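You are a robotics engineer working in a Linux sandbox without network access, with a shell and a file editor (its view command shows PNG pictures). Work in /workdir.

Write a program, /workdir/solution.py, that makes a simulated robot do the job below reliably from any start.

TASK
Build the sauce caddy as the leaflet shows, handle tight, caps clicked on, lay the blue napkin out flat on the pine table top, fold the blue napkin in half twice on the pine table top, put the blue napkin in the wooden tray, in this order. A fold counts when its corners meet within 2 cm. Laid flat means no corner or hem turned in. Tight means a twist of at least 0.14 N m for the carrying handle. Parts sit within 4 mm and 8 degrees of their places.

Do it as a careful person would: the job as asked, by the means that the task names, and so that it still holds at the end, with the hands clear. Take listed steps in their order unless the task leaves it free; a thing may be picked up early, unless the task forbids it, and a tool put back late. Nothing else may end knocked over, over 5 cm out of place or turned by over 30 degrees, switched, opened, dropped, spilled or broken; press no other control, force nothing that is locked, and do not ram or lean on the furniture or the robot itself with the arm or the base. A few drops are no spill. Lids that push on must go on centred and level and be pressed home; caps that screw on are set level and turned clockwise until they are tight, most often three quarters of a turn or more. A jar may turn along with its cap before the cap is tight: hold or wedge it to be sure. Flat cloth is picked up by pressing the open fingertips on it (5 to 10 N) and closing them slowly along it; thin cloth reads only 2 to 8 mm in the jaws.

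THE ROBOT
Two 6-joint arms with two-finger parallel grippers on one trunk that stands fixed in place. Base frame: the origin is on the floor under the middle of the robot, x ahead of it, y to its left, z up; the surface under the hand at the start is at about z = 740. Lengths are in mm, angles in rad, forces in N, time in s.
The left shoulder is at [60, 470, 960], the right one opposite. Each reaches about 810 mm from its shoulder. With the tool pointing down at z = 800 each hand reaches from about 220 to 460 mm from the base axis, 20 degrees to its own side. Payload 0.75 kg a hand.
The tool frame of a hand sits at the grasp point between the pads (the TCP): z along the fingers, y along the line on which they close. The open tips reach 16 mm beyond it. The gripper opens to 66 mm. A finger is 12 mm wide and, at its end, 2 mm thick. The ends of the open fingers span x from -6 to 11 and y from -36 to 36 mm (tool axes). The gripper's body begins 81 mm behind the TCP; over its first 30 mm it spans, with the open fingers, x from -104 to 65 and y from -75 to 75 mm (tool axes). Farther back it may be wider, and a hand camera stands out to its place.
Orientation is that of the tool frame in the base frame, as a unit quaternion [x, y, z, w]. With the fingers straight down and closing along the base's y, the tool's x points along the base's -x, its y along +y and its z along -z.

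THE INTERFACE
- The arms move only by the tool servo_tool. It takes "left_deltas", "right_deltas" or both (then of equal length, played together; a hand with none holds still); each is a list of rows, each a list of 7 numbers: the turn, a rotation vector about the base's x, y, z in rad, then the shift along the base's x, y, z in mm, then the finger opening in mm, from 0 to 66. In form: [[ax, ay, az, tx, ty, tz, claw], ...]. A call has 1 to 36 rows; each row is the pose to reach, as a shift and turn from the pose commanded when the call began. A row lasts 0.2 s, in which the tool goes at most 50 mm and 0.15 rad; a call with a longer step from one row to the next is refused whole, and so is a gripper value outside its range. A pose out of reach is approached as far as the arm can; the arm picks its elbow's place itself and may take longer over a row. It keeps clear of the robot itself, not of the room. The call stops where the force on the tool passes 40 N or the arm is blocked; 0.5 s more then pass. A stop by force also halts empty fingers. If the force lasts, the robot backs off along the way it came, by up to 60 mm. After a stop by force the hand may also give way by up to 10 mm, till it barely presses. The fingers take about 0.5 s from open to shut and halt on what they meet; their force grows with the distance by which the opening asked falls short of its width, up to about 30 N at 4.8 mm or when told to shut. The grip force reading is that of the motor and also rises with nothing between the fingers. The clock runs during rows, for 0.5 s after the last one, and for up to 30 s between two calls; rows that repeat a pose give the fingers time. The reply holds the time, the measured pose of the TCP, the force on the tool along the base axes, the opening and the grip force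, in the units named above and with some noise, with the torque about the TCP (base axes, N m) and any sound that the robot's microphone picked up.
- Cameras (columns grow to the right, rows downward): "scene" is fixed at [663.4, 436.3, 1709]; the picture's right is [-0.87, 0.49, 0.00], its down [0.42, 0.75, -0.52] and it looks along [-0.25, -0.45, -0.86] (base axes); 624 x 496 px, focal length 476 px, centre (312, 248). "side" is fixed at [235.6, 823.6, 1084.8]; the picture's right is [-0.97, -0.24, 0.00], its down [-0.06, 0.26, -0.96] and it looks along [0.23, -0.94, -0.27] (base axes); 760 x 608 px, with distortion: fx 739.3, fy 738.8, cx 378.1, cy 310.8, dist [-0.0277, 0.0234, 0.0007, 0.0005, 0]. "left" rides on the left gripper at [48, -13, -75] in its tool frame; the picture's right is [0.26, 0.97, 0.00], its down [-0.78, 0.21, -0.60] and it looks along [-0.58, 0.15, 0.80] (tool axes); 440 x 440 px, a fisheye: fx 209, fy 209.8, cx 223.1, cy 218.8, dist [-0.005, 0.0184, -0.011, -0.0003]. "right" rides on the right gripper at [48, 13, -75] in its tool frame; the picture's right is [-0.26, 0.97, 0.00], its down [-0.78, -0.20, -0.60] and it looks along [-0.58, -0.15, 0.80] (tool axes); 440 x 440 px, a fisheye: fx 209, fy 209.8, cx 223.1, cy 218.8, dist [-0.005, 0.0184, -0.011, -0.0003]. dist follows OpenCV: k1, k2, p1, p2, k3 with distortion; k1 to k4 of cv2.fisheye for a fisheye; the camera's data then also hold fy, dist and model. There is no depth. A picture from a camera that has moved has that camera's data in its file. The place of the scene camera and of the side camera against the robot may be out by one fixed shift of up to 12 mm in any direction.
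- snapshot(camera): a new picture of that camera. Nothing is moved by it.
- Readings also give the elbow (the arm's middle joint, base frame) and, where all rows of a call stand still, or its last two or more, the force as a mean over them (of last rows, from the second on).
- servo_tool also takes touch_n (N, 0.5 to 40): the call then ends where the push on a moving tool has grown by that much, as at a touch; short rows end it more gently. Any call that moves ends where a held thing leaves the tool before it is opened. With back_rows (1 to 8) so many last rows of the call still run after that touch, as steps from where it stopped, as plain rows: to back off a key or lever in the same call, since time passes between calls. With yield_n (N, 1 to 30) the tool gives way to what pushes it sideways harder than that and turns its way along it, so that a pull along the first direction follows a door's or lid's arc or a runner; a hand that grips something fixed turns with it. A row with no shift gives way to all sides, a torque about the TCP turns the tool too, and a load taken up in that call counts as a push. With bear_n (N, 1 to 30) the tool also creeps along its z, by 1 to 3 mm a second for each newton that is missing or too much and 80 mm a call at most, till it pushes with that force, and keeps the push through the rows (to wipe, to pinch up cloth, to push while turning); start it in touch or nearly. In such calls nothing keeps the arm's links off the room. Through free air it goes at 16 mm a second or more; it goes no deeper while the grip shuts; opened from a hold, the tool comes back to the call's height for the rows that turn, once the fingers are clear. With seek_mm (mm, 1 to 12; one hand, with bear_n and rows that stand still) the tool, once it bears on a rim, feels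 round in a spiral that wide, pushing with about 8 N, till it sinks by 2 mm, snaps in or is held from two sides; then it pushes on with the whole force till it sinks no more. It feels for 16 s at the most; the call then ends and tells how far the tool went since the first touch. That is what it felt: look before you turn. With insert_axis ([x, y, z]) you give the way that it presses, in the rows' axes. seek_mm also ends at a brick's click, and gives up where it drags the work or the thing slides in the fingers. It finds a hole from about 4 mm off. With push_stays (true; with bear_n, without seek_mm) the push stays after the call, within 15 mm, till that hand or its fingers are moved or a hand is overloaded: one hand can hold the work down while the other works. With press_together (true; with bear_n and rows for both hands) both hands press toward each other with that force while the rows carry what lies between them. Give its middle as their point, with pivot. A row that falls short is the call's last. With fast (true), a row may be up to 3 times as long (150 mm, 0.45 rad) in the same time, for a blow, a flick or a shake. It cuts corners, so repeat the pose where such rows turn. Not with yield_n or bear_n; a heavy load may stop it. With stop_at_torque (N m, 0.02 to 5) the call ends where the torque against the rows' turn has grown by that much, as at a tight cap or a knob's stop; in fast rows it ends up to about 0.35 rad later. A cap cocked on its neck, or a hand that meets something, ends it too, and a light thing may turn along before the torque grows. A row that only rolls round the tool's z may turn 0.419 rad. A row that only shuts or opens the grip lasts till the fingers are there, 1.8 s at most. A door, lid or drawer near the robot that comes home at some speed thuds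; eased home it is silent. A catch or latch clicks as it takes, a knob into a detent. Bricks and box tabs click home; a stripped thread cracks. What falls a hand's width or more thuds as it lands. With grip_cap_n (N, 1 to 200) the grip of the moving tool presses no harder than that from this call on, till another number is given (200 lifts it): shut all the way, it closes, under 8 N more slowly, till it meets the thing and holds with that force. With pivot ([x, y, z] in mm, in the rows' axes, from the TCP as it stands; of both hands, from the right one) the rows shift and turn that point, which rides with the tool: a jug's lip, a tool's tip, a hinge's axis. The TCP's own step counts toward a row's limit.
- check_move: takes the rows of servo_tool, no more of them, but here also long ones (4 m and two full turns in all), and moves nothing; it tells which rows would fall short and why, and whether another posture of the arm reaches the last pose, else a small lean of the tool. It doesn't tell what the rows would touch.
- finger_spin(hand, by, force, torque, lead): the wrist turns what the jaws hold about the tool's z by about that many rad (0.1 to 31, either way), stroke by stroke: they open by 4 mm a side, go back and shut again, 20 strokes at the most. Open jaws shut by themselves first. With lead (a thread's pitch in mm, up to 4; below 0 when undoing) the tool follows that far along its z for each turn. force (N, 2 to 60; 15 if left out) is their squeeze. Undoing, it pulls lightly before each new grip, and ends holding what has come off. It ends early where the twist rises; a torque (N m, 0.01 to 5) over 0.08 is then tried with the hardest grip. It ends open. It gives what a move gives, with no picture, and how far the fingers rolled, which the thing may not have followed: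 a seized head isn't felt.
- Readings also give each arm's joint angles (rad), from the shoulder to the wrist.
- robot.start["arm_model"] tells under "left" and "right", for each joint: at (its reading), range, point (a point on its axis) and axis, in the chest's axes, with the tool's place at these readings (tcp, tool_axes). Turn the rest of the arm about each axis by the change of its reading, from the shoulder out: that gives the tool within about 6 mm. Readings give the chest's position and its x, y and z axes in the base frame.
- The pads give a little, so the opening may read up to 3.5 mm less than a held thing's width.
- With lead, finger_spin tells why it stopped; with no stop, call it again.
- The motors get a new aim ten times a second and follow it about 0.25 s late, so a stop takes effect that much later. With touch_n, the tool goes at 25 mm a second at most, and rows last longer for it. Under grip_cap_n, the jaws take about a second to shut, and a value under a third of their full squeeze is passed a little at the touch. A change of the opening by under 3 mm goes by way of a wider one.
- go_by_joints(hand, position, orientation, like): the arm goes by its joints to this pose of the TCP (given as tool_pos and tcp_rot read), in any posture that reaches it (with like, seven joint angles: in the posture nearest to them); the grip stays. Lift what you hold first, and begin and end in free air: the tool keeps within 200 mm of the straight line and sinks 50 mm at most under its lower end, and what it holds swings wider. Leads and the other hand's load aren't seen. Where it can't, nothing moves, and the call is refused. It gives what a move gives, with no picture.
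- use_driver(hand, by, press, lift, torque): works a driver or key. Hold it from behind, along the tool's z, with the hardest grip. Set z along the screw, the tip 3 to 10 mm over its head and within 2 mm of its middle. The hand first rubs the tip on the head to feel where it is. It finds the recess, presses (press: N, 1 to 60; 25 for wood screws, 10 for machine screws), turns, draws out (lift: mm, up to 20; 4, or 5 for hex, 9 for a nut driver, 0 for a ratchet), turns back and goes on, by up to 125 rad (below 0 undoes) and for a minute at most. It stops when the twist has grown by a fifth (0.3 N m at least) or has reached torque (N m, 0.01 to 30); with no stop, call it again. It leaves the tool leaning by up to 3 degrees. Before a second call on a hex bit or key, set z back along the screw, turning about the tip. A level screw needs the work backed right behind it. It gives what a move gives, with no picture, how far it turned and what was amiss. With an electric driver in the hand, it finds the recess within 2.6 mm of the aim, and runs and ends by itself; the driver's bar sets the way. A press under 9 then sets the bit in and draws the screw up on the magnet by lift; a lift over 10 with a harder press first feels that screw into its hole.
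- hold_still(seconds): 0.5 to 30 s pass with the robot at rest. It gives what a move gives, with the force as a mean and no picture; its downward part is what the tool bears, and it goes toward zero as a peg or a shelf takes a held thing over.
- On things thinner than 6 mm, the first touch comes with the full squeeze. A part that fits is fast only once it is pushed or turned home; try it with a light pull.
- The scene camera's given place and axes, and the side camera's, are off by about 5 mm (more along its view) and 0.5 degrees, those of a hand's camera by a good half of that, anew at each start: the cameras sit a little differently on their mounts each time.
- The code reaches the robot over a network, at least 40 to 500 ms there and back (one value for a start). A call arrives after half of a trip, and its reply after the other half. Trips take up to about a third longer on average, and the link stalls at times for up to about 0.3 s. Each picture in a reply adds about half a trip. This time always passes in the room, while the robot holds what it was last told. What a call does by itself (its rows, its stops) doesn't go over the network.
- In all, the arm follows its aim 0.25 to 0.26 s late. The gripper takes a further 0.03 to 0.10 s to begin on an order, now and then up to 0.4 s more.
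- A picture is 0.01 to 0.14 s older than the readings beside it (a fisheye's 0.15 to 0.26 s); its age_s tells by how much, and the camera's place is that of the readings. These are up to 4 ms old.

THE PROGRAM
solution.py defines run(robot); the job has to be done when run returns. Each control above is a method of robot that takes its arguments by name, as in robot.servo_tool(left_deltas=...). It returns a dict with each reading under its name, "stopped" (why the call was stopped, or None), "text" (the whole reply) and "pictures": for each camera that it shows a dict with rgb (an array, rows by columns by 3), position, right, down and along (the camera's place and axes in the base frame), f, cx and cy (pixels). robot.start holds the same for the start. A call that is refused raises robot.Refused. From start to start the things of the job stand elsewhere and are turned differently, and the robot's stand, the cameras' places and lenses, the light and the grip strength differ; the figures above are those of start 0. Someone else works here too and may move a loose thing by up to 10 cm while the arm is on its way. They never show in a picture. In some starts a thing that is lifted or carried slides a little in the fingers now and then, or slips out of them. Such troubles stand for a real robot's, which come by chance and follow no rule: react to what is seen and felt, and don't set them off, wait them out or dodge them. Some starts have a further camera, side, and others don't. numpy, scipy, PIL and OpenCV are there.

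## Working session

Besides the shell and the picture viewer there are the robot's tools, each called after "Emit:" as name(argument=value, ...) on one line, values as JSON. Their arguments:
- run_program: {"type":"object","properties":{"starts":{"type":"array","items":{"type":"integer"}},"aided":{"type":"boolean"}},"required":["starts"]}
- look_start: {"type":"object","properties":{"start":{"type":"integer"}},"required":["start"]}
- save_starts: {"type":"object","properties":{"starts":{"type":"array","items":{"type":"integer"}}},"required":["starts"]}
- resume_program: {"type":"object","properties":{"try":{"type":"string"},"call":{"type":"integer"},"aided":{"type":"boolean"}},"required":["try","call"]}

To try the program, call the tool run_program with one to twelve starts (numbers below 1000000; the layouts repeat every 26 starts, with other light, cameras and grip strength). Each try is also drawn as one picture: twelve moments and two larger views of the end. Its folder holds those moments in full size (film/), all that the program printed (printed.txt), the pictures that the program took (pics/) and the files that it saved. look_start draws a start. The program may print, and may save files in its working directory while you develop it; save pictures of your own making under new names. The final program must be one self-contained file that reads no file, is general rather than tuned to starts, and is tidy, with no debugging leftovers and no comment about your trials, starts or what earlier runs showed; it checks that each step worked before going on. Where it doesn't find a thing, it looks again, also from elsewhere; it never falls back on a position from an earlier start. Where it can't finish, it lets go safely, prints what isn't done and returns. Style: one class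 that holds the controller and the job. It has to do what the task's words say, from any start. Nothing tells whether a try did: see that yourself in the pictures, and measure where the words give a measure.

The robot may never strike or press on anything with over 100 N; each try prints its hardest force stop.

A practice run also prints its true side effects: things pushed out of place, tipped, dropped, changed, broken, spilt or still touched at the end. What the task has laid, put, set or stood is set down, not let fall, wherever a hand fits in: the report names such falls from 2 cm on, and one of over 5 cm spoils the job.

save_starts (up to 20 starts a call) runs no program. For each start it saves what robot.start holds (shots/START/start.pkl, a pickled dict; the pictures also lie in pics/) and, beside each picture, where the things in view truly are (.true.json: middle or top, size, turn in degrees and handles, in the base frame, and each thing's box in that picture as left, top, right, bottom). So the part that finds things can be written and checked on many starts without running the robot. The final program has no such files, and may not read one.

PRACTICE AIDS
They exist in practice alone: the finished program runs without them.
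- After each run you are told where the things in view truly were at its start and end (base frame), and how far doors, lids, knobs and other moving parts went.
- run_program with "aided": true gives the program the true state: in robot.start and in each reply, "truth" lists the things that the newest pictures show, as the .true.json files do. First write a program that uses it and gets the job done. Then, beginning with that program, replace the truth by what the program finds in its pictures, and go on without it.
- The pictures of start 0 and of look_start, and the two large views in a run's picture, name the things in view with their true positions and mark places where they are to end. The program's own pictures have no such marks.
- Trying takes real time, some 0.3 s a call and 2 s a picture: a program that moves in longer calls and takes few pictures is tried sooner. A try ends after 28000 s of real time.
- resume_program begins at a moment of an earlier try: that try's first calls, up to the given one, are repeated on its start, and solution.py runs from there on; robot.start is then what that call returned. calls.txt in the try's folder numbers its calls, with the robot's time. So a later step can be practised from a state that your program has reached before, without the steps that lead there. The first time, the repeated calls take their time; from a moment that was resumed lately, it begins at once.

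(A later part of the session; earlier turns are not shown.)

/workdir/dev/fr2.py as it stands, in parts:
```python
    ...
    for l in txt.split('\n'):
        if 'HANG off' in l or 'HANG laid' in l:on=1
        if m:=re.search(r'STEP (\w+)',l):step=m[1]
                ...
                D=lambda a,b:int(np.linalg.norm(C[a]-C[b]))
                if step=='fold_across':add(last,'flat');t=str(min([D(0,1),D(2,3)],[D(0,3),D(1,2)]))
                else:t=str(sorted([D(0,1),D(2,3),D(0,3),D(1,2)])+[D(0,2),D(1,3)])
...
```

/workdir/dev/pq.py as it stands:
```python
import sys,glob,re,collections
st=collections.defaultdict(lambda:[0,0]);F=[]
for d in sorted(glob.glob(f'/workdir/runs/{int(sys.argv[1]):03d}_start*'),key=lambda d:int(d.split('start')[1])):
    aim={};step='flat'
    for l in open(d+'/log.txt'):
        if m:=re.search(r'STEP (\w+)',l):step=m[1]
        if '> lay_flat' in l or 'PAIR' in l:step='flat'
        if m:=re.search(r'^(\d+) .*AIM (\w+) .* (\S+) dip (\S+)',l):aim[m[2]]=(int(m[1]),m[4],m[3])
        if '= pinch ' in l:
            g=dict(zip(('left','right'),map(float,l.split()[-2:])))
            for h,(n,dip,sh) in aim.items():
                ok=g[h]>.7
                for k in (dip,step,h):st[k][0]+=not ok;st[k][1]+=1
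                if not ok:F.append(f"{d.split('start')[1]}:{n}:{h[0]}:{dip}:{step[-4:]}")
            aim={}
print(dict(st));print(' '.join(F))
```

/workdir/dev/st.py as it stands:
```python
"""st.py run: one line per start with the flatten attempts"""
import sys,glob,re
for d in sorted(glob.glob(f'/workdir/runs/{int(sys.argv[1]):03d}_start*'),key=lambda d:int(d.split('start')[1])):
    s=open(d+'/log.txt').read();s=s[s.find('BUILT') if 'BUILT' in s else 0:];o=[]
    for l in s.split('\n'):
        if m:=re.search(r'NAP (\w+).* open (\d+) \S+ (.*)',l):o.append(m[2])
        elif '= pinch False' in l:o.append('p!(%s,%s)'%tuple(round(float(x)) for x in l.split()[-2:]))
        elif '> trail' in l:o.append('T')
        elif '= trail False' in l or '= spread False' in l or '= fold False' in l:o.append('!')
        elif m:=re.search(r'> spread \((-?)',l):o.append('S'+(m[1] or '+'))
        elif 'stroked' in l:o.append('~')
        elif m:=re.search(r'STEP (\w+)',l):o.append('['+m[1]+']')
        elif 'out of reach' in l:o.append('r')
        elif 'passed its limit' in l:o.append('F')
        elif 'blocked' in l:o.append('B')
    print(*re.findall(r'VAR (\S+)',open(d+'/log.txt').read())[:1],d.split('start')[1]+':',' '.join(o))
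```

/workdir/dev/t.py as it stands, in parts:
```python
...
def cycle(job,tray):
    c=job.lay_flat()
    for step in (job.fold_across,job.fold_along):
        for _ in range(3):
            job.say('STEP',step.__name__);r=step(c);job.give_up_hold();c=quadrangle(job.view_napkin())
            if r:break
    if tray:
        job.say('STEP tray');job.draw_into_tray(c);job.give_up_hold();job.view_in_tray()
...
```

Emit:
run_program(starts=[8,34,60,86,112,138,164,190,216,242,268,294], aided=true)

```text
start 8: the program ran to its end; ended at 959 s after 502 calls; force stops 0; side effects: none; picture: runs/058_start8/film.png
truly, at the start (base frame, mm): sauce caddy middle [387.0, 189.0, 760.0], turned 14.0 degrees; red squeeze bottle middle [521.0, 262.0, 787.0], turned -5.0 degrees; yellow squeeze bottle middle [565.0, 385.0, 787.0], turned -21.0 degrees; green squeeze bottle middle [473.0, 333.0, 787.0], turned -176.0 degrees; salt shaker middle [587.0, -340.0, 778.0], turned 22.0 degrees; carrying handle middle [523.0, -261.0, 811.0], turned -173.0 degrees; red nozzle cap middle [544.0, 456.0, 756.0], turned 23.0 degrees; yellow nozzle cap middle [427.0, 426.0, 756.0], turned -20.0 degrees; green nozzle cap middle [573.0, -16.0, 756.0], turned -116.0 degrees; blue napkin middle [447.0, -52.0, 761.0], its own corners [[450.0, -18.0, 741.0], [419.0, -131.0, 742.0], [411.0, -1.0, 741.0], [507.0, 41.0, 740.0]], 19% lying open; pine table top top [590.0, 0.0, 740.0], turned 90.0 degrees; tray top [377.0, -354.0, 745.0], turned -91.0 degrees; wooden tray middle [377.0, -354.0, 751.0], turned -91.0 degrees
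truly, at the end (base frame, mm): sauce caddy middle [367.0, 271.0, 760.0], turned 13.0 degrees; red squeeze bottle middle [521.0, 262.0, 787.0], turned -5.0 degrees; yellow squeeze bottle middle [565.0, 385.0, 787.0], turned -21.0 degrees; green squeeze bottle middle [473.0, 333.0, 787.0], turned -176.0 degrees; salt shaker middle [587.0, -340.0, 778.0], turned 22.0 degrees; carrying handle middle [429.0, -625.0, 811.0], turned 142.0 degrees; red nozzle cap middle [544.0, 456.0, 756.0], turned 23.0 degrees; yellow nozzle cap middle [427.0, 426.0, 756.0], turned -20.0 degrees; green nozzle cap middle [615.0, 73.0, 756.0], turned -116.0 degrees; blue napkin middle [441.0, -18.0, 745.0], its own corners [[295.0, -71.0, 744.0], [575.0, -65.0, 749.0], [582.0, -49.0, 762.0], [314.0, -51.0, 758.0]], 40% lying open; pine table top top [590.0, 0.0, 740.0], turned 90.0 degrees; tray top [377.0, -354.0, 745.0], turned -91.0 degrees; leaflet middle [765.0, 45.0, 873.0], turned -82.0 degrees; wooden tray middle [377.0, -354.0, 751.0], turned -91.0 degrees
Trouble: the right arm does not get to where it is sent.
KeyError: 'time'

start 34: the program ran to its end; ended at 974 s after 465 calls; force stops 1, the hardest at 40 N; side effects: none; picture: runs/058_start34/film.png
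truly, at the start (base frame, mm): sauce caddy middle [387.0, 189.0, 760.0], turned 14.0 degrees; red squeeze bottle middle [521.0, 262.0, 787.0], turned -5.0 degrees; yellow squeeze bottle middle [565.0, 385.0, 787.0], turned -21.0 degrees; green squeeze bottle middle [473.0, 333.0, 787.0], turned -176.0 degrees; salt shaker middle [587.0, -340.0, 778.0], turned 22.0 degrees; carrying handle middle [523.0, -261.0, 811.0], turned -173.0 degrees; red nozzle cap middle [544.0, 456.0, 756.0], turned 23.0 degrees; yellow nozzle cap middle [427.0, 426.0, 756.0], turned -20.0 degrees; green nozzle cap middle [573.0, -16.0, 756.0], turned -116.0 degrees; blue napkin middle [447.0, -52.0, 761.0], its own corners [[450.0, -18.0, 741.0], [419.0, -131.0, 742.0], [411.0, -1.0, 741.0], [507.0, 41.0, 740.0]], 19% lying open; pine table top top [590.0, 0.0, 740.0], turned 90.0 degrees; tray top [377.0, -354.0, 745.0], turned -91.0 degrees; wooden tray middle [377.0, -354.0, 751.0], turned -91.0 degrees; leaflet middle [765.0, 45.0, 873.0], turned -82.0 degrees
truly, at the end (base frame, mm): sauce caddy middle [366.0, 272.0, 760.0], turned 13.0 degrees; red squeeze bottle middle [521.0, 262.0, 787.0], turned -5.0 degrees; yellow squeeze bottle middle [565.0, 385.0, 787.0], turned -21.0 degrees; green squeeze bottle middle [473.0, 333.0, 787.0], turned -176.0 degrees; salt shaker middle [587.0, -340.0, 778.0], turned 22.0 degrees; carrying handle middle [430.0, -623.0, 811.0], turned 141.0 degrees; yellow nozzle cap middle [427.0, 426.0, 756.0], turned -20.0 degrees; blue napkin middle [407.0, -7.0, 741.0], its own corners [[539.0, 146.0, 741.0], [540.0, -118.0, 741.0], [280.0, -164.0, 750.0], [253.0, 113.0, 750.0]], 97% lying open; pine table top top [590.0, 0.0, 740.0], turned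 90.0 degrees; tray top [377.0, -354.0, 745.0], turned -91.0 degrees; wooden tray middle [377.0, -354.0, 751.0], turned -91.0 degrees; leaflet middle [765.0, 45.0, 873.0], turned -82.0 degrees
KeyError: 'time'

start 60: the program ran to its end; ended at 1008 s after 491 calls; force stops 0; side effects: none; picture: runs/058_start60/film.png
truly, at the start (base frame, mm): sauce caddy middle [387.0, 189.0, 760.0], turned 14.0 degrees; red squeeze bottle middle [521.0, 262.0, 787.0], turned -5.0 degrees; yellow squeeze bottle middle [565.0, 385.0, 787.0], turned -21.0 degrees; green squeeze bottle middle [473.0, 333.0, 787.0], turned -176.0 degrees; salt shaker middle [587.0, -340.0, 778.0], turned 22.0 degrees; carrying handle middle [523.0, -261.0, 811.0], turned -173.0 degrees; red nozzle cap middle [544.0, 456.0, 756.0], turned 23.0 degrees; yellow nozzle cap middle [427.0, 426.0, 756.0], turned -20.0 degrees; green nozzle cap middle [573.0, -16.0, 756.0], turned -116.0 degrees; blue napkin middle [447.0, -52.0, 761.0], its own corners [[450.0, -18.0, 741.0], [419.0, -131.0, 742.0], [411.0, -1.0, 741.0], [507.0, 41.0, 740.0]], 19% lying open; pine table top top [590.0, 0.0, 740.0], turned 90.0 degrees; tray top [377.0, -354.0, 745.0], turned -91.0 degrees; wooden tray middle [377.0, -354.0, 751.0], turned -91.0 degrees
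truly, at the end (base frame, mm): sauce caddy middle [369.0, 273.0, 760.0], turned 14.0 degrees; red squeeze bottle middle [521.0, 262.0, 787.0], turned -5.0 degrees; yellow squeeze bottle middle [565.0, 385.0, 787.0], turned -21.0 degrees; green squeeze bottle middle [473.0, 333.0, 787.0], turned -176.0 degrees; salt shaker middle [587.0, -340.0, 778.0], turned 22.0 degrees; carrying handle middle [430.0, -625.0, 811.0], turned 140.0 degrees; red nozzle cap middle [544.0, 456.0, 756.0], turned 23.0 degrees; yellow nozzle cap middle [427.0, 426.0, 756.0], turned -20.0 degrees; green nozzle cap middle [557.0, -629.0, 756.0], turned -100.0 degrees; blue napkin middle [411.0, -18.0, 742.0], its own corners [[563.0, -159.0, 743.0], [279.0, -158.0, 741.0], [270.0, 120.0, 741.0], [539.0, 124.0, 750.0]], 95% lying open; pine table top top [590.0, 0.0, 740.0], turned 90.0 degrees; tray top [377.0, -354.0, 745.0], turned -91.0 degrees; wooden tray middle [377.0, -354.0, 751.0], turned -91.0 degrees; leaflet middle [765.0, 45.0, 873.0], turned -82.0 degrees
KeyError: 'time'

start 86: the program ran to its end; ended at 1014 s after 413 calls; force stops 0; side effects: none; picture: runs/058_start86/film.png
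truly, at the start (base frame, mm): sauce caddy middle [387.0, 189.0, 760.0], turned 14.0 degrees; red squeeze bottle middle [521.0, 262.0, 787.0], turned -5.0 degrees; yellow squeeze bottle middle [565.0, 385.0, 787.0], turned -21.0 degrees; green squeeze bottle middle [473.0, 333.0, 787.0], turned -176.0 degrees; salt shaker middle [587.0, -340.0, 778.0], turned 22.0 degrees; carrying handle middle [523.0, -261.0, 811.0], turned -173.0 degrees; red nozzle cap middle [544.0, 456.0, 756.0], turned 23.0 degrees; yellow nozzle cap middle [427.0, 426.0, 756.0], turned -20.0 degrees; green nozzle cap middle [573.0, -16.0, 756.0], turned -116.0 degrees; blue napkin middle [447.0, -52.0, 761.0], its own corners [[450.0, -18.0, 741.0], [419.0, -131.0, 742.0], [411.0, -1.0, 741.0], [507.0, 41.0, 740.0]], 19% lying open; pine table top top [590.0, 0.0, 740.0], turned 90.0 degrees; tray top [377.0, -354.0, 745.0], turned -91.0 degrees; wooden tray middle [377.0, -354.0, 751.0], turned -91.0 degrees
truly, at the end (base frame, mm): sauce caddy middle [366.0, 272.0, 760.0], turned 13.0 degrees; red squeeze bottle middle [521.0, 262.0, 787.0], turned -5.0 degrees; yellow squeeze bottle middle [565.0, 385.0, 787.0], turned -21.0 degrees; green squeeze bottle middle [473.0, 333.0, 787.0], turned -176.0 degrees; salt shaker middle [587.0, -340.0, 778.0], turned 22.0 degrees; carrying handle middle [431.0, -624.0, 811.0], turned 140.0 degrees; red nozzle cap middle [544.0, 456.0, 756.0], turned 23.0 degrees; yellow nozzle cap middle [427.0, 426.0, 756.0], turned -20.0 degrees; green nozzle cap middle [555.0, -628.0, 756.0], turned -98.0 degrees; blue napkin middle [400.0, -27.0, 741.0], its own corners [[263.0, 113.0, 741.0], [510.0, 88.0, 740.0], [547.0, -173.0, 747.0], [269.0, -164.0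, 743.0]], 96% lying open; pine table top top [590.0, 0.0, 740.0], turned 90.0 degrees; tray top [377.0, -354.0, 745.0], turned -91.0 degrees; wooden tray middle [377.0, -354.0, 751.0], turned -91.0 degrees; leaflet middle [765.0, 45.0, 873.0], turned -82.0 degrees
KeyError: 'time'

start 112: the program ran to its end; ended at 662 s after 300 calls; force stops 0; side effects: sc napkin is still touched; picture: runs/058_start112/film.png
truly, at the start (base frame, mm): sauce caddy middle [387.0, 189.0, 760.0], turned 14.0 degrees; red squeeze bottle middle [521.0, 262.0, 787.0], turned -5.0 degrees; yellow squeeze bottle middle [565.0, 385.0, 787.0], turned -21.0 degrees; green squeeze bottle middle [473.0, 333.0, 787.0], turned -176.0 degrees; salt shaker middle [587.0, -340.0, 778.0], turned 22.0 degrees; carrying handle middle [523.0, -261.0, 811.0], turned -173.0 degrees; red nozzle cap middle [544.0, 456.0, 756.0], turned 23.0 degrees; yellow nozzle cap middle [427.0, 426.0, 756.0], turned -20.0 degrees; green nozzle cap middle [573.0, -16.0, 756.0], turned -116.0 degrees; blue napkin middle [447.0, -52.0, 761.0], its own corners [[450.0, -18.0, 741.0], [419.0, -131.0, 742.0], [411.0, -1.0, 741.0], [507.0, 41.0, 740.0]], 19% lying open; pine table top top [590.0, 0.0, 740.0], turned 90.0 degrees; tray top [377.0, -354.0, 745.0], turned -91.0 degrees; wooden tray middle [377.0, -354.0, 751.0], turned -91.0 degrees
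truly, at the end (base frame, mm): sauce caddy middle [366.0, 273.0, 760.0], turned 13.0 degrees; red squeeze bottle middle [521.0, 262.0, 787.0], turned -5.0 degrees; yellow squeeze bottle middle [565.0, 385.0, 787.0], turned -21.0 degrees; green squeeze bottle middle [473.0, 333.0, 787.0], turned -176.0 degrees; salt shaker middle [587.0, -340.0, 778.0], turned 22.0 degrees; carrying handle middle [430.0, -625.0, 811.0], turned 141.0 degrees; red nozzle cap middle [544.0, 456.0, 756.0], turned 23.0 degrees; yellow nozzle cap middle [427.0, 426.0, 756.0], turned -20.0 degrees; green nozzle cap middle [554.0, -627.0, 756.0], turned -98.0 degrees; blue napkin middle [321.0, -673.0, 814.0], its own corners [[280.0, -654.0, 741.0], [337.0, -596.0, 784.0], [339.0, -773.0, 723.0], [301.0, -718.0, 990.0]], 21% lying open; pine table top top [590.0, 0.0, 740.0], turned 90.0 degrees; tray top [377.0, -354.0, 745.0], turned -91.0 degrees; wooden tray middle [377.0, -354.0, 751.0], turned -91.0 degrees
RuntimeError: the napkin is not to be found

start 138: the program ran to its end; ended at 985 s after 506 calls; force stops 2, the hardest at 40 N; side effects: none; picture: runs/058_start138/film.png
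truly, at the start (base frame, mm): sauce caddy middle [387.0, 189.0, 760.0], turned 14.0 degrees; red squeeze bottle middle [521.0, 262.0, 787.0], turned -5.0 degrees; yellow squeeze bottle middle [565.0, 385.0, 787.0], turned -21.0 degrees; green squeeze bottle middle [473.0, 333.0, 787.0], turned -176.0 degrees; salt shaker middle [587.0, -340.0, 778.0], turned 22.0 degrees; carrying handle middle [523.0, -261.0, 811.0], turned -173.0 degrees; red nozzle cap middle [544.0, 456.0, 756.0], turned 23.0 degrees; yellow nozzle cap middle [427.0, 426.0, 756.0], turned -20.0 degrees; green nozzle cap middle [573.0, -16.0, 756.0], turned -116.0 degrees; blue napkin middle [447.0, -52.0, 761.0], its own corners [[450.0, -18.0, 741.0], [419.0, -131.0, 742.0], [411.0, -1.0, 741.0], [507.0, 41.0, 740.0]], 19% lying open; pine table top top [590.0, 0.0, 740.0], turned 90.0 degrees; tray top [377.0, -354.0, 745.0], turned -91.0 degrees; wooden tray middle [377.0, -354.0, 751.0], turned -91.0 degrees
truly, at the end (base frame, mm): sauce caddy middle [366.0, 273.0, 760.0], turned 13.0 degrees; red squeeze bottle middle [545.0, 274.0, 787.0], turned 11.0 degrees; yellow squeeze bottle middle [565.0, 385.0, 787.0], turned -21.0 degrees; green squeeze bottle middle [473.0, 333.0, 787.0], turned -176.0 degrees; salt shaker middle [587.0, -340.0, 778.0], turned 22.0 degrees; carrying handle middle [429.0, -627.0, 811.0], turned 140.0 degrees; red nozzle cap middle [544.0, 456.0, 756.0], turned 23.0 degrees; yellow nozzle cap middle [427.0, 426.0, 756.0], turned -20.0 degrees; green nozzle cap middle [555.0, -627.0, 756.0], turned -100.0 degrees; blue napkin middle [389.0, -113.0, 751.0], its own corners [[377.0, -187.0, 768.0], [352.0, -139.0, 759.0], [380.0, -152.0, 753.0], [295.0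, -119.0, 741.0]], 24% lying open; pine table top top [590.0, 0.0, 740.0], turned 90.0 degrees; tray top [377.0, -354.0, 745.0], turned -91.0 degrees; wooden tray middle [377.0, -354.0, 751.0], turned -91.0 degrees; leaflet middle [765.0, 45.0, 873.0], turned -82.0 degrees
KeyError: 'time'

start 164: the program ran to its end; ended at 956 s after 515 calls; force stops 1, the hardest at 40 N; side effects: none; picture: runs/058_start164/film.png
truly, at the start (base frame, mm): sauce caddy middle [387.0, 189.0, 760.0], turned 14.0 degrees; red squeeze bottle middle [521.0, 262.0, 787.0], turned -5.0 degrees; yellow squeeze bottle middle [565.0, 385.0, 787.0], turned -21.0 degrees; green squeeze bottle middle [473.0, 333.0, 787.0], turned -176.0 degrees; salt shaker middle [587.0, -340.0, 778.0], turned 22.0 degrees; carrying handle middle [523.0, -261.0, 811.0], turned -173.0 degrees; red nozzle cap middle [544.0, 456.0, 756.0], turned 23.0 degrees; yellow nozzle cap middle [427.0, 426.0, 756.0], turned -20.0 degrees; green nozzle cap middle [573.0, -16.0, 756.0], turned -116.0 degrees; blue napkin middle [447.0, -52.0, 761.0], its own corners [[450.0, -18.0, 741.0], [419.0, -131.0, 742.0], [411.0, -1.0, 741.0], [507.0, 41.0, 740.0]], 19% lying open; pine table top top [590.0, 0.0, 740.0], turned 90.0 degrees; tray top [377.0, -354.0, 745.0], turned -91.0 degrees; wooden tray middle [377.0, -354.0, 751.0], turned -91.0 degrees
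truly, at the end (base frame, mm): sauce caddy middle [367.0, 272.0, 760.0], turned 13.0 degrees; red squeeze bottle middle [521.0, 262.0, 787.0], turned -5.0 degrees; yellow squeeze bottle middle [565.0, 385.0, 787.0], turned -21.0 degrees; green squeeze bottle middle [473.0, 333.0, 787.0], turned -176.0 degrees; salt shaker middle [587.0, -340.0, 778.0], turned 22.0 degrees; carrying handle middle [427.0, -624.0, 811.0], turned 140.0 degrees; red nozzle cap middle [544.0, 456.0, 756.0], turned 23.0 degrees; yellow nozzle cap middle [427.0, 426.0, 756.0], turned -20.0 degrees; green nozzle cap middle [557.0, -628.0, 756.0], turned -99.0 degrees; blue napkin middle [359.0, -29.0, 745.0], its own corners [[314.0, -57.0, 764.0], [282.0, -66.0, 741.0], [295.0, -66.0, 754.0], [291.0, -67.0, 745.0]], 25% lying open; pine table top top [590.0, 0.0, 740.0], turned 90.0 degrees; tray top [377.0, -354.0, 745.0], turned -91.0 degrees; wooden tray middle [377.0, -354.0, 751.0], turned -91.0 degrees
KeyError: 'time'

start 190: the program ran to its end; ended at 997 s after 445 calls; force stops 0; side effects: none; picture: runs/058_start190/film.png
truly, at the start (base frame, mm): sauce caddy middle [387.0, 189.0, 760.0], turned 14.0 degrees; red squeeze bottle middle [521.0, 262.0, 787.0], turned -5.0 degrees; yellow squeeze bottle middle [565.0, 385.0, 787.0], turned -21.0 degrees; green squeeze bottle middle [473.0, 333.0, 787.0], turned -176.0 degrees; salt shaker middle [587.0, -340.0, 778.0], turned 22.0 degrees; carrying handle middle [523.0, -261.0, 811.0], turned -173.0 degrees; red nozzle cap middle [544.0, 456.0, 756.0], turned 23.0 degrees; yellow nozzle cap middle [427.0, 426.0, 756.0], turned -20.0 degrees; green nozzle cap middle [573.0, -16.0, 756.0], turned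 -116.0 degrees; blue napkin middle [447.0, -52.0, 761.0], its own corners [[450.0, -18.0, 741.0], [419.0, -131.0, 742.0], [411.0, -1.0, 741.0], [507.0, 41.0, 740.0]], 19% lying open; pine table top top [590.0, 0.0, 740.0], turned 90.0 degrees; tray top [377.0, -354.0, 745.0], turned -91.0 degrees; wooden tray middle [377.0, -354.0, 751.0], turned -91.0 degrees; leaflet middle [765.0, 45.0, 873.0], turned -82.0 degrees
truly, at the end (base frame, mm): sauce caddy middle [366.0, 271.0, 760.0], turned 13.0 degrees; red squeeze bottle middle [520.0, 263.0, 787.0], turned -5.0 degrees; yellow squeeze bottle middle [565.0, 385.0, 787.0], turned -21.0 degrees; green squeeze bottle middle [473.0, 333.0, 787.0], turned -176.0 degrees; salt shaker middle [587.0, -340.0, 778.0], turned 22.0 degrees; carrying handle middle [429.0, -625.0, 811.0], turned 140.0 degrees; red nozzle cap middle [544.0, 456.0, 756.0], turned 23.0 degrees; yellow nozzle cap middle [427.0, 426.0, 756.0], turned -20.0 degrees; green nozzle cap middle [557.0, -627.0, 756.0], turned -99.0 degrees; blue napkin middle [400.0, -16.0, 741.0], its own corners [[265.0, -170.0, 748.0], [547.0, -144.0, 748.0], [533.0, 140.0, 748.0], [260.0, 102.0, 741.0]], 96% lying open; pine table top top [590.0, 0.0, 740.0], turned 90.0 degrees; tray top [377.0, -354.0, 745.0], turned -91.0 degrees; wooden tray middle [377.0, -354.0, 751.0], turned -91.0 degrees; leaflet middle [765.0, 45.0, 873.0], turned -82.0 degrees
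KeyError: 'time'

start 216: the program ran to its end; ended at 968 s after 476 calls; force stops 0; side effects: none; picture: runs/058_start216/film.png
truly, at the start (base frame, mm): sauce caddy middle [387.0, 189.0, 760.0], turned 14.0 degrees; red squeeze bottle middle [521.0, 262.0, 787.0], turned -5.0 degrees; yellow squeeze bottle middle [565.0, 385.0, 787.0], turned -21.0 degrees; green squeeze bottle middle [473.0, 333.0, 787.0], turned -176.0 degrees; salt shaker middle [587.0, -340.0, 778.0], turned 22.0 degrees; carrying handle middle [523.0, -261.0, 811.0], turned -173.0 degrees; red nozzle cap middle [544.0, 456.0, 756.0], turned 23.0 degrees; yellow nozzle cap middle [427.0, 426.0, 756.0], turned -20.0 degrees; green nozzle cap middle [573.0, -16.0, 756.0], turned -116.0 degrees; blue napkin middle [447.0, -52.0, 761.0], its own corners [[450.0, -18.0, 741.0], [419.0, -131.0, 742.0], [411.0, -1.0, 741.0], [507.0, 41.0, 740.0]], 19% lying open; pine table top top [590.0, 0.0, 740.0], turned 90.0 degrees; tray top [377.0, -354.0, 745.0], turned -91.0 degrees; wooden tray middle [377.0, -354.0, 751.0], turned -91.0 degrees
truly, at the end (base frame, mm): sauce caddy middle [369.0, 268.0, 760.0], turned 13.0 degrees; red squeeze bottle middle [521.0, 262.0, 787.0], turned -5.0 degrees; yellow squeeze bottle middle [565.0, 385.0, 787.0], turned -21.0 degrees; green squeeze bottle middle [473.0, 333.0, 787.0], turned -176.0 degrees; salt shaker middle [587.0, -340.0, 778.0], turned 22.0 degrees; carrying handle middle [428.0, -625.0, 811.0], turned 141.0 degrees; red nozzle cap middle [544.0, 456.0, 756.0], turned 23.0 degrees; yellow nozzle cap middle [427.0, 426.0, 756.0], turned -20.0 degrees; green nozzle cap middle [555.0, -627.0, 756.0], turned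 -99.0 degrees; blue napkin middle [407.0, -32.0, 741.0], its own corners [[259.0, 113.0, 745.0], [273.0, -164.0, 760.0], [546.0, -171.0, 753.0], [540.0, 106.0, 743.0]], 98% lying open; pine table top top [590.0, 0.0, 740.0], turned 90.0 degrees; tray top [377.0, -354.0, 745.0], turned -91.0 degrees; wooden tray middle [377.0, -354.0, 751.0], turned -91.0 degrees; leaflet middle [765.0, 45.0, 873.0], turned -82.0 degrees
KeyError: 'time'

start 242: the program ran to its end; ended at 994 s after 448 calls; force stops 0; side effects: none; picture: runs/058_start242/film.png
truly, at the start (base frame, mm): sauce caddy middle [387.0, 189.0, 760.0], turned 14.0 degrees; red squeeze bottle middle [521.0, 262.0, 787.0], turned -5.0 degrees; yellow squeeze bottle middle [565.0, 385.0, 787.0], turned -21.0 degrees; green squeeze bottle middle [473.0, 333.0, 787.0], turned -176.0 degrees; salt shaker middle [587.0, -340.0, 778.0], turned 22.0 degrees; carrying handle middle [523.0, -261.0, 811.0], turned -173.0 degrees; red nozzle cap middle [544.0, 456.0, 756.0], turned 23.0 degrees; yellow nozzle cap middle [427.0, 426.0, 756.0], turned -20.0 degrees; green nozzle cap middle [573.0, -16.0, 756.0], turned -116.0 degrees; blue napkin middle [447.0, -52.0, 761.0], its own corners [[450.0, -18.0, 741.0], [419.0, -131.0, 742.0], [411.0, -1.0, 741.0], [507.0, 41.0, 740.0]], 19% lying open; pine table top top [590.0, 0.0, 740.0], turned 90.0 degrees; tray top [377.0, -354.0, 745.0], turned -91.0 degrees; wooden tray middle [377.0, -354.0, 751.0], turned -91.0 degrees
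truly, at the end (base frame, mm): sauce caddy middle [365.0, 272.0, 760.0], turned 13.0 degrees; red squeeze bottle middle [521.0, 262.0, 787.0], turned -5.0 degrees; yellow squeeze bottle middle [565.0, 385.0, 787.0], turned -21.0 degrees; green squeeze bottle middle [473.0, 333.0, 787.0], turned -176.0 degrees; salt shaker middle [587.0, -340.0, 778.0], turned 22.0 degrees; carrying handle middle [428.0, -625.0, 811.0], turned 140.0 degrees; red nozzle cap middle [544.0, 456.0, 756.0], turned 23.0 degrees; yellow nozzle cap middle [427.0, 426.0, 756.0], turned -20.0 degrees; blue napkin middle [317.0, -24.0, 746.0], its own corners [[276.0, -146.0, 741.0], [412.0, 14.0, 752.0], [317.0, 164.0, 741.0], [435.0, -98.0, 748.0]], 48% lying open; pine table top top [590.0, 0.0, 740.0], turned 90.0 degrees; tray top [377.0, -354.0, 745.0], turned -91.0 degrees; wooden tray middle [377.0, -354.0, 751.0], turned -91.0 degrees; leaflet middle [765.0, 45.0, 873.0], turned -82.0 degrees
KeyError: 'time'

start 268: the program ran to its end; ended at 991 s after 479 calls; force stops 0; side effects: none; picture: runs/058_start268/film.png
truly, at the start (base frame, mm): sauce caddy middle [387.0, 189.0, 760.0], turned 14.0 degrees; red squeeze bottle middle [521.0, 262.0, 787.0], turned -5.0 degrees; yellow squeeze bottle middle [565.0, 385.0, 787.0], turned -21.0 degrees; green squeeze bottle middle [473.0, 333.0, 787.0], turned -176.0 degrees; salt shaker middle [587.0, -340.0, 778.0], turned 22.0 degrees; carrying handle middle [523.0, -261.0, 811.0], turned -173.0 degrees; red nozzle cap middle [544.0, 456.0, 756.0], turned 23.0 degrees; yellow nozzle cap middle [427.0, 426.0, 756.0], turned -20.0 degrees; green nozzle cap middle [573.0, -16.0, 756.0], turned -116.0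 degrees; blue napkin middle [447.0, -52.0, 761.0], its own corners [[450.0, -18.0, 741.0], [419.0, -131.0, 742.0], [411.0, -1.0, 741.0], [507.0, 41.0, 740.0]], 19% lying open; pine table top top [590.0, 0.0, 740.0], turned 90.0 degrees; tray top [377.0, -354.0, 745.0], turned -91.0 degrees; wooden tray middle [377.0, -354.0, 751.0], turned -91.0 degrees
truly, at the end (base frame, mm): sauce caddy middle [368.0, 273.0, 760.0], turned 13.0 degrees; red squeeze bottle middle [521.0, 262.0, 787.0], turned -5.0 degrees; yellow squeeze bottle middle [565.0, 385.0, 787.0], turned -21.0 degrees; green squeeze bottle middle [473.0, 333.0, 787.0], turned -176.0 degrees; salt shaker middle [587.0, -340.0, 778.0], turned 22.0 degrees; carrying handle middle [429.0, -625.0, 811.0], turned 142.0 degrees; yellow nozzle cap middle [427.0, 426.0, 756.0], turned -20.0 degrees; green nozzle cap middle [555.0, -626.0, 756.0], turned -99.0 degrees; blue napkin middle [412.0, -31.0, 742.0], its own corners [[557.0, -176.0, 741.0], [523.0, 84.0, 741.0], [259.0, 114.0, 745.0], [286.0, -170.0, 741.0]], 97% lying open; pine table top top [590.0, 0.0, 740.0], turned 90.0 degrees; tray top [377.0, -354.0, 745.0], turned -91.0 degrees; wooden tray middle [377.0, -354.0, 751.0], turned -91.0 degrees; leaflet middle [765.0, 45.0, 873.0], turned -82.0 degrees
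KeyError: 'time'

start 294: the program ran to its end; ended at 989 s after 476 calls; force stops 1, the hardest at 40 N; side effects: none; picture: runs/058_start294/film.png
truly, at the start (base frame, mm): sauce caddy middle [387.0, 189.0, 760.0], turned 14.0 degrees; red squeeze bottle middle [521.0, 262.0, 787.0], turned -5.0 degrees; yellow squeeze bottle middle [565.0, 385.0, 787.0], turned -21.0 degrees; green squeeze bottle middle [473.0, 333.0, 787.0], turned -176.0 degrees; salt shaker middle [587.0, -340.0, 778.0], turned 22.0 degrees; carrying handle middle [523.0, -261.0, 811.0], turned -173.0 degrees; red nozzle cap middle [544.0, 456.0, 756.0], turned 23.0 degrees; yellow nozzle cap middle [427.0, 426.0, 756.0], turned -20.0 degrees; green nozzle cap middle [573.0, -16.0, 756.0], turned -116.0 degrees; blue napkin middle [447.0, -52.0, 761.0], its own corners [[450.0, -18.0, 741.0], [419.0, -131.0, 742.0], [411.0, -1.0, 741.0], [507.0, 41.0, 740.0]], 19% lying open; pine table top top [590.0, 0.0, 740.0], turned 90.0 degrees; tray top [377.0, -354.0, 745.0], turned -91.0 degrees; wooden tray middle [377.0, -354.0, 751.0], turned -91.0 degrees
truly, at the end (base frame, mm): sauce caddy middle [301.0, 252.0, 760.0], turned 26.0 degrees; red squeeze bottle middle [521.0, 262.0, 787.0], turned -5.0 degrees; yellow squeeze bottle middle [565.0, 385.0, 787.0], turned -21.0 degrees; green squeeze bottle middle [473.0, 333.0, 787.0], turned -176.0 degrees; salt shaker middle [587.0, -340.0, 778.0], turned 22.0 degrees; carrying handle middle [429.0, -626.0, 811.0], turned 141.0 degrees; red nozzle cap middle [544.0, 456.0, 756.0], turned 23.0 degrees; yellow nozzle cap middle [427.0, 426.0, 756.0], turned -20.0 degrees; green nozzle cap middle [557.0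, -627.0, 756.0], turned -94.0 degrees; blue napkin middle [403.0, -16.0, 742.0], its own corners [[265.0, -163.0, 741.0], [271.0, 119.0, 741.0], [548.0, 130.0, 741.0], [517.0, -125.0, 748.0]], 95% lying open; pine table top top [590.0, 0.0, 740.0], turned 90.0 degrees; tray top [377.0, -354.0, 745.0], turned -91.0 degrees; wooden tray middle [377.0, -354.0, 751.0], turned -91.0 degrees; leaflet middle [765.0, 45.0, 873.0], turned -82.0 degrees
KeyError: 'time'
```

```bash
cd /workdir/dev; sed -i "s/elif 'stroked' in l:o.append('~')/elif m:=re.search(r'CYCLE (\\\\w+)',l):o.append('<'+m[1]+'>')\n        elif '= take False' in l:o.append('t!')/" st.py; python3 st.py 58 | sed 's/fold_across/F1/g; s/fold_along/F2/g'; sed -i "s/        if '= pinch ' in l:/        if m:=re.search(r'FORCE (\\\\d+)',l):force='F'+m[1]\n        if '= pinch ' in l:/; s/for k in (dip,step,h)/for k in (dip,step,h,force+':'+dip)/; s/;print(' '.join(F))/;sys.argv[2:] and print(' '.join(F))/" pq.py; python3 pq.py 58; sed -i "s/        if 'HANG off' in l/        if m:=re.search(r'CYCLE (\\\\w+)',l):var=m[1];o.append(var)\n        if 'HANG off' in l/" fr2.py; python3 fr2.py 58 210 9
```

```text
A 8: <A> 19 T 28 S+ 47 S- 89 S+ 98 S+ 97 S- 97 S+ 100 [F1] 43 [F2] 43 20 <B> 20 T 22 T 31 S- 56 S+ 96 [F1] 43 [F2] 42 ! 43 [F2] ! 40 [F2] ! r B 40
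B 34: <B> 19 T 29 S+ 57 p!(0,0) S- 97 S+ 97 S+ 98 S- 97 S+ 97 S+ 98 S+ 94 S+ 96 S- F ! 98 p!(0,1) r r r r r r r r p!(0,1) r r r r r r p!(0,1) r r r r r r r r p!(0,1) t! 98 p!(2,0) S+ 97 S+ 97
A 60: <A> 19 T 27 S- 81 p!(2,0) S+ 93 S+ 96 [F1] 45 [F2] 46 23 <B> 23 T 37 S+ 65 S- 96 [F1] 43 [F2] 45 21 <A> 21 T 32 S- 66 S+ 94 S+ 95
B 86: <B> 19 T 27 S+ 42 S- 45 S+ 88 S+ 94 S- 97 S+ 97 S+ 96 S+ 96 S+ 96 p!(2,0) S- 96 S+ 94 S- 95 S+ 96
A 112: <A> 19 T 26 T 28 T 26 S+ 37 r S- 94 p!(1,0) S+ 93 p!(2,0) r r r r S+ 42 p!(66,0) p!(66,0) p!(66,0) T 18 21 23 21
B 138: <B> 19 T 25 S+ 79 p!(2,0) p!(2,0) S- 95 S+ ! T ! B 19 T 32 S- 51 S+ 94 S- F 97 S+ 97 [F1] 44 [F2] 43 t! ! 43 [F2] t! ! 43 [F2] t! ! 43 <A> 43 S- F ! 54 S+ 98 [F1] 42 [F2] 43 21 <B> 21 p!(66,1) T 24
A 164: <A> 19 T 24 p!(0,2) S- F 80 S+ 94 p!(2,0) r r r S+ 96 S- 96 [F1] 46 [F2] 46 22 <B> 22 T 23 T 32 S+ 41 T 24 p!(2,0) S+ 53 p!(0,2) S- 96 [F1] 43 [F2] 43 r ! r 24 [F2] ! 25
B 190: <B> 19 T 25 S- 49 S+ 95 S+ 96 S+ 95 S+ 96 S+ 97 S+ 97 S+ 97 S+ 97 S- 97 S+ 97 S+ 98 S+ 96 S+ 96
A 216: <A> 19 T 26 S- 57 S+ 95 S+ 96 [F1] 42 [F2] 43 r r 21 <B> 21 r p!(66,0) r r r r r r r r p!(66,0) p!(66,0) r r r r r r r r p!(66,0) t! 21 p!(66,0) p!(66,0) p!(66,0) T 31 S+ 57 S- 96 p!(2,0) p!(2,0) S+ 95 p!(0,2) S- 97 S+ 98
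B 242: <B> 19 T 26 S+ 55 S- 98 [F1] 42 [F2] 45 r 20 <A> 20 T 25 S+ 56 p!(2,0) S- 97 [F1] 45 [F2] 45 ! 26 [F2] r r 15 <B> 15 T 26 S+ 48
A 268: <A> 19 T 25 S- 47 S+ 98 [F1] p!(2,0) p!(2,0) 44 [F2] 44 r r 23 <B> 23 r r r r r r r T 36 S+ 48 S- 96 S+ 90 S- 94 p!(0,2) S+ 98 S+ 97 S+ 97 S+ 98 S+ 97
B 294: <B> 19 T 30 p!(2,0) S- F ! 36 S- 37 T 27 S+ 53 S- ! 96 S+ 98 S- 98 S+ 98 [F1] 44 [F2] 45 21 <A> 21 T 32 S- 57 S+ 92 S+ 95
{'0.03': [23, 286], 'flat': [26, 263], 'left': [9, 164], 'F5:0.03': [12, 129], 'F10:0.03': [11, 157], 'right': [27, 179], '0.02': [0, 21], 'F10:0.02': [0, 14], 'F5:0.02': [0, 7], 'fold_across': [2, 28], 'fold_along': [8, 52], '0.08': [7, 23], 'F10:0.08': [3, 14], '0.01': [0, 2], 'F10:0.01': [0, 1], 'F5:0.08': [4, 9], '-0.02': [4, 7], 'F5:-0.02': [3, 4], '0.12': [2, 4], 'F5:0.12': [1, 2], 'F10:-0.02': [1, 3], 'F10:0.12': [1, 2], 'F5:0.01': [0, 1]}
B 8 A cross[21, 28] along[25, 28, 52, 87, 77, 40] B cross[30, 19]
B 34 B
A 60 A cross[24, 29] along[10, 21, 142, 148, 21, 133] B cross[20, 38] along[16, 39, 95, 132, 122, 48] A
B 86 B
A 112 A
B 138 B cross[35, 26] A cross[48, 32] along[32, 34, 36, 48, 20, 64] B
B 164 A cross[11, 21] along[18, 25, 30, 36, 40, 38] B cross[25, 44]
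B 190 B
B 216 A cross[51, 31] along[25, 36, 38, 42, 36, 59] B
B 242 B cross[28, 41] along[28, 35, 70, 125, 63, 91] A cross[47, 28] along[10, 26, 34, 39, 35, 39] B
B 268 A cross[33, 27] along[24, 42, 161, 179, 33, 140] B
A 294 B cross[26, 19] along[13, 27, 120, 157, 37, 132] A
```

View /workdir/v/a.png

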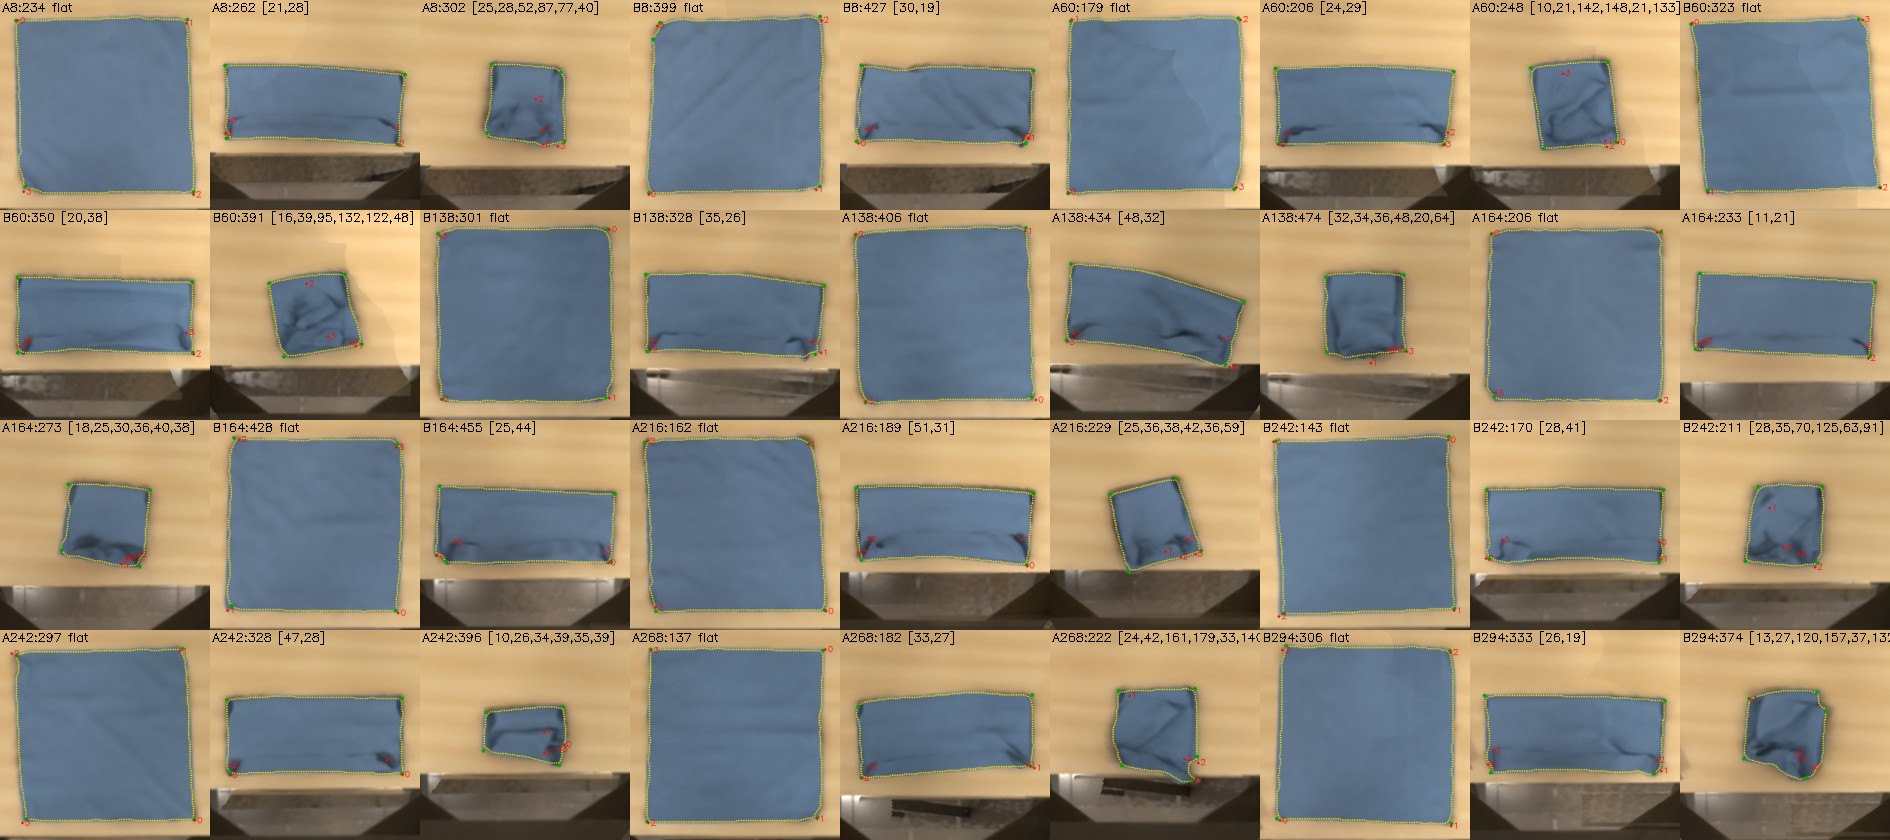

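```bash
cd /workdir/dev; MM=300 SKIP="taut swivelled" python3 fv.py 58 480 4 216:165:190 242:145:170 164:208:233 60:325:350 268:140:182; ./fl 58 242 145 170 | grep -v AIM;  ./fl 58 164 208 233 | grep -v AIM
```

```text
152 t375 LANDED {'left': ([ 2.7,-0.8,2.4]),'right': ([ 0.3,-0.8,3.1])}
154 t380 = pinch True gaps 1.9 1.7
155 t380 HANG held [[559,-151,757],[276,-177,741],[270,117,741],[549,105,761]] [] tips [549 104 746.] [ 551 -153 746.] span 257.1  g 1.9 1.7
160 t385 HANG mid [[377,-151,853],[272,-177,741],[270,117,741],[359,87,857]] [] tips [360 85 842.] [ 369 -152 841.] span 238.0  g 1.9 1.7
163 t393 HANG down [[287,-158,761],[265,-176,741],[266,114,740],[279,97,762]] [('10',35),('32',31)] tips [278 96 746.] [ 279 -161 748.] span 256.8  g 1.9 1.7
166 t398 HANG off [[294,-174,747],[266,-177,741],[267,115,741],[298,88,749]] [('10',29),('32',42)] tips [279 91 850.] [ 279 -158 849.] span 249.7  g 44.4 44.4
170 t404 NAP view [[294,-174,747],[266,-177,741],[267,115,741],[298,88,749]] open 42 763.0 [('10',29),('32',42)]
170 t404 STEP fold_along
215 t421 LANDED {'left': ([ 0.6,-0.7,2.5]),'right': ([ 0.3,-0.6,3.2])}
217 t425 = pinch True gaps 1.7 1.6
218 t425 HANG held [[550,102,755],[555,-148,759],[288,-162,746],[303,113,747]] [] tips [550 104 757.] [ 553 -149 762.] span 253.6  g 1.7 1.6
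223 t430 HANG mid [[377,101,840],[378,-149,838],[286,-162,747],[303,113,747]] [] tips [376 103 841.] [ 376 -151 839.] span 254.5  g 1.7 1.6
226 t434 HANG down [[305,113,747],[299,-149,747],[283,-161,744],[312,111,741]] [('21',20),('30',9)] tips [305 115 748.] [ 297 -152 747.] span 267.7  g 1.7 1.6
229 t439 HANG off [[307,122,746],[303,-157,745],[282,-161,744],[311,112,742]] [('21',21),('30',11)] tips [306 116 850.] [ 300 -151 851.] span 267.5  g 44.1 43.7
233 t441 NAP view [[307,122,746],[303,-157,745],[282,-161,744],[311,112,742]] open 46 757.0 [('21',21),('30',11)]
233 t441 STEP fold_along
```

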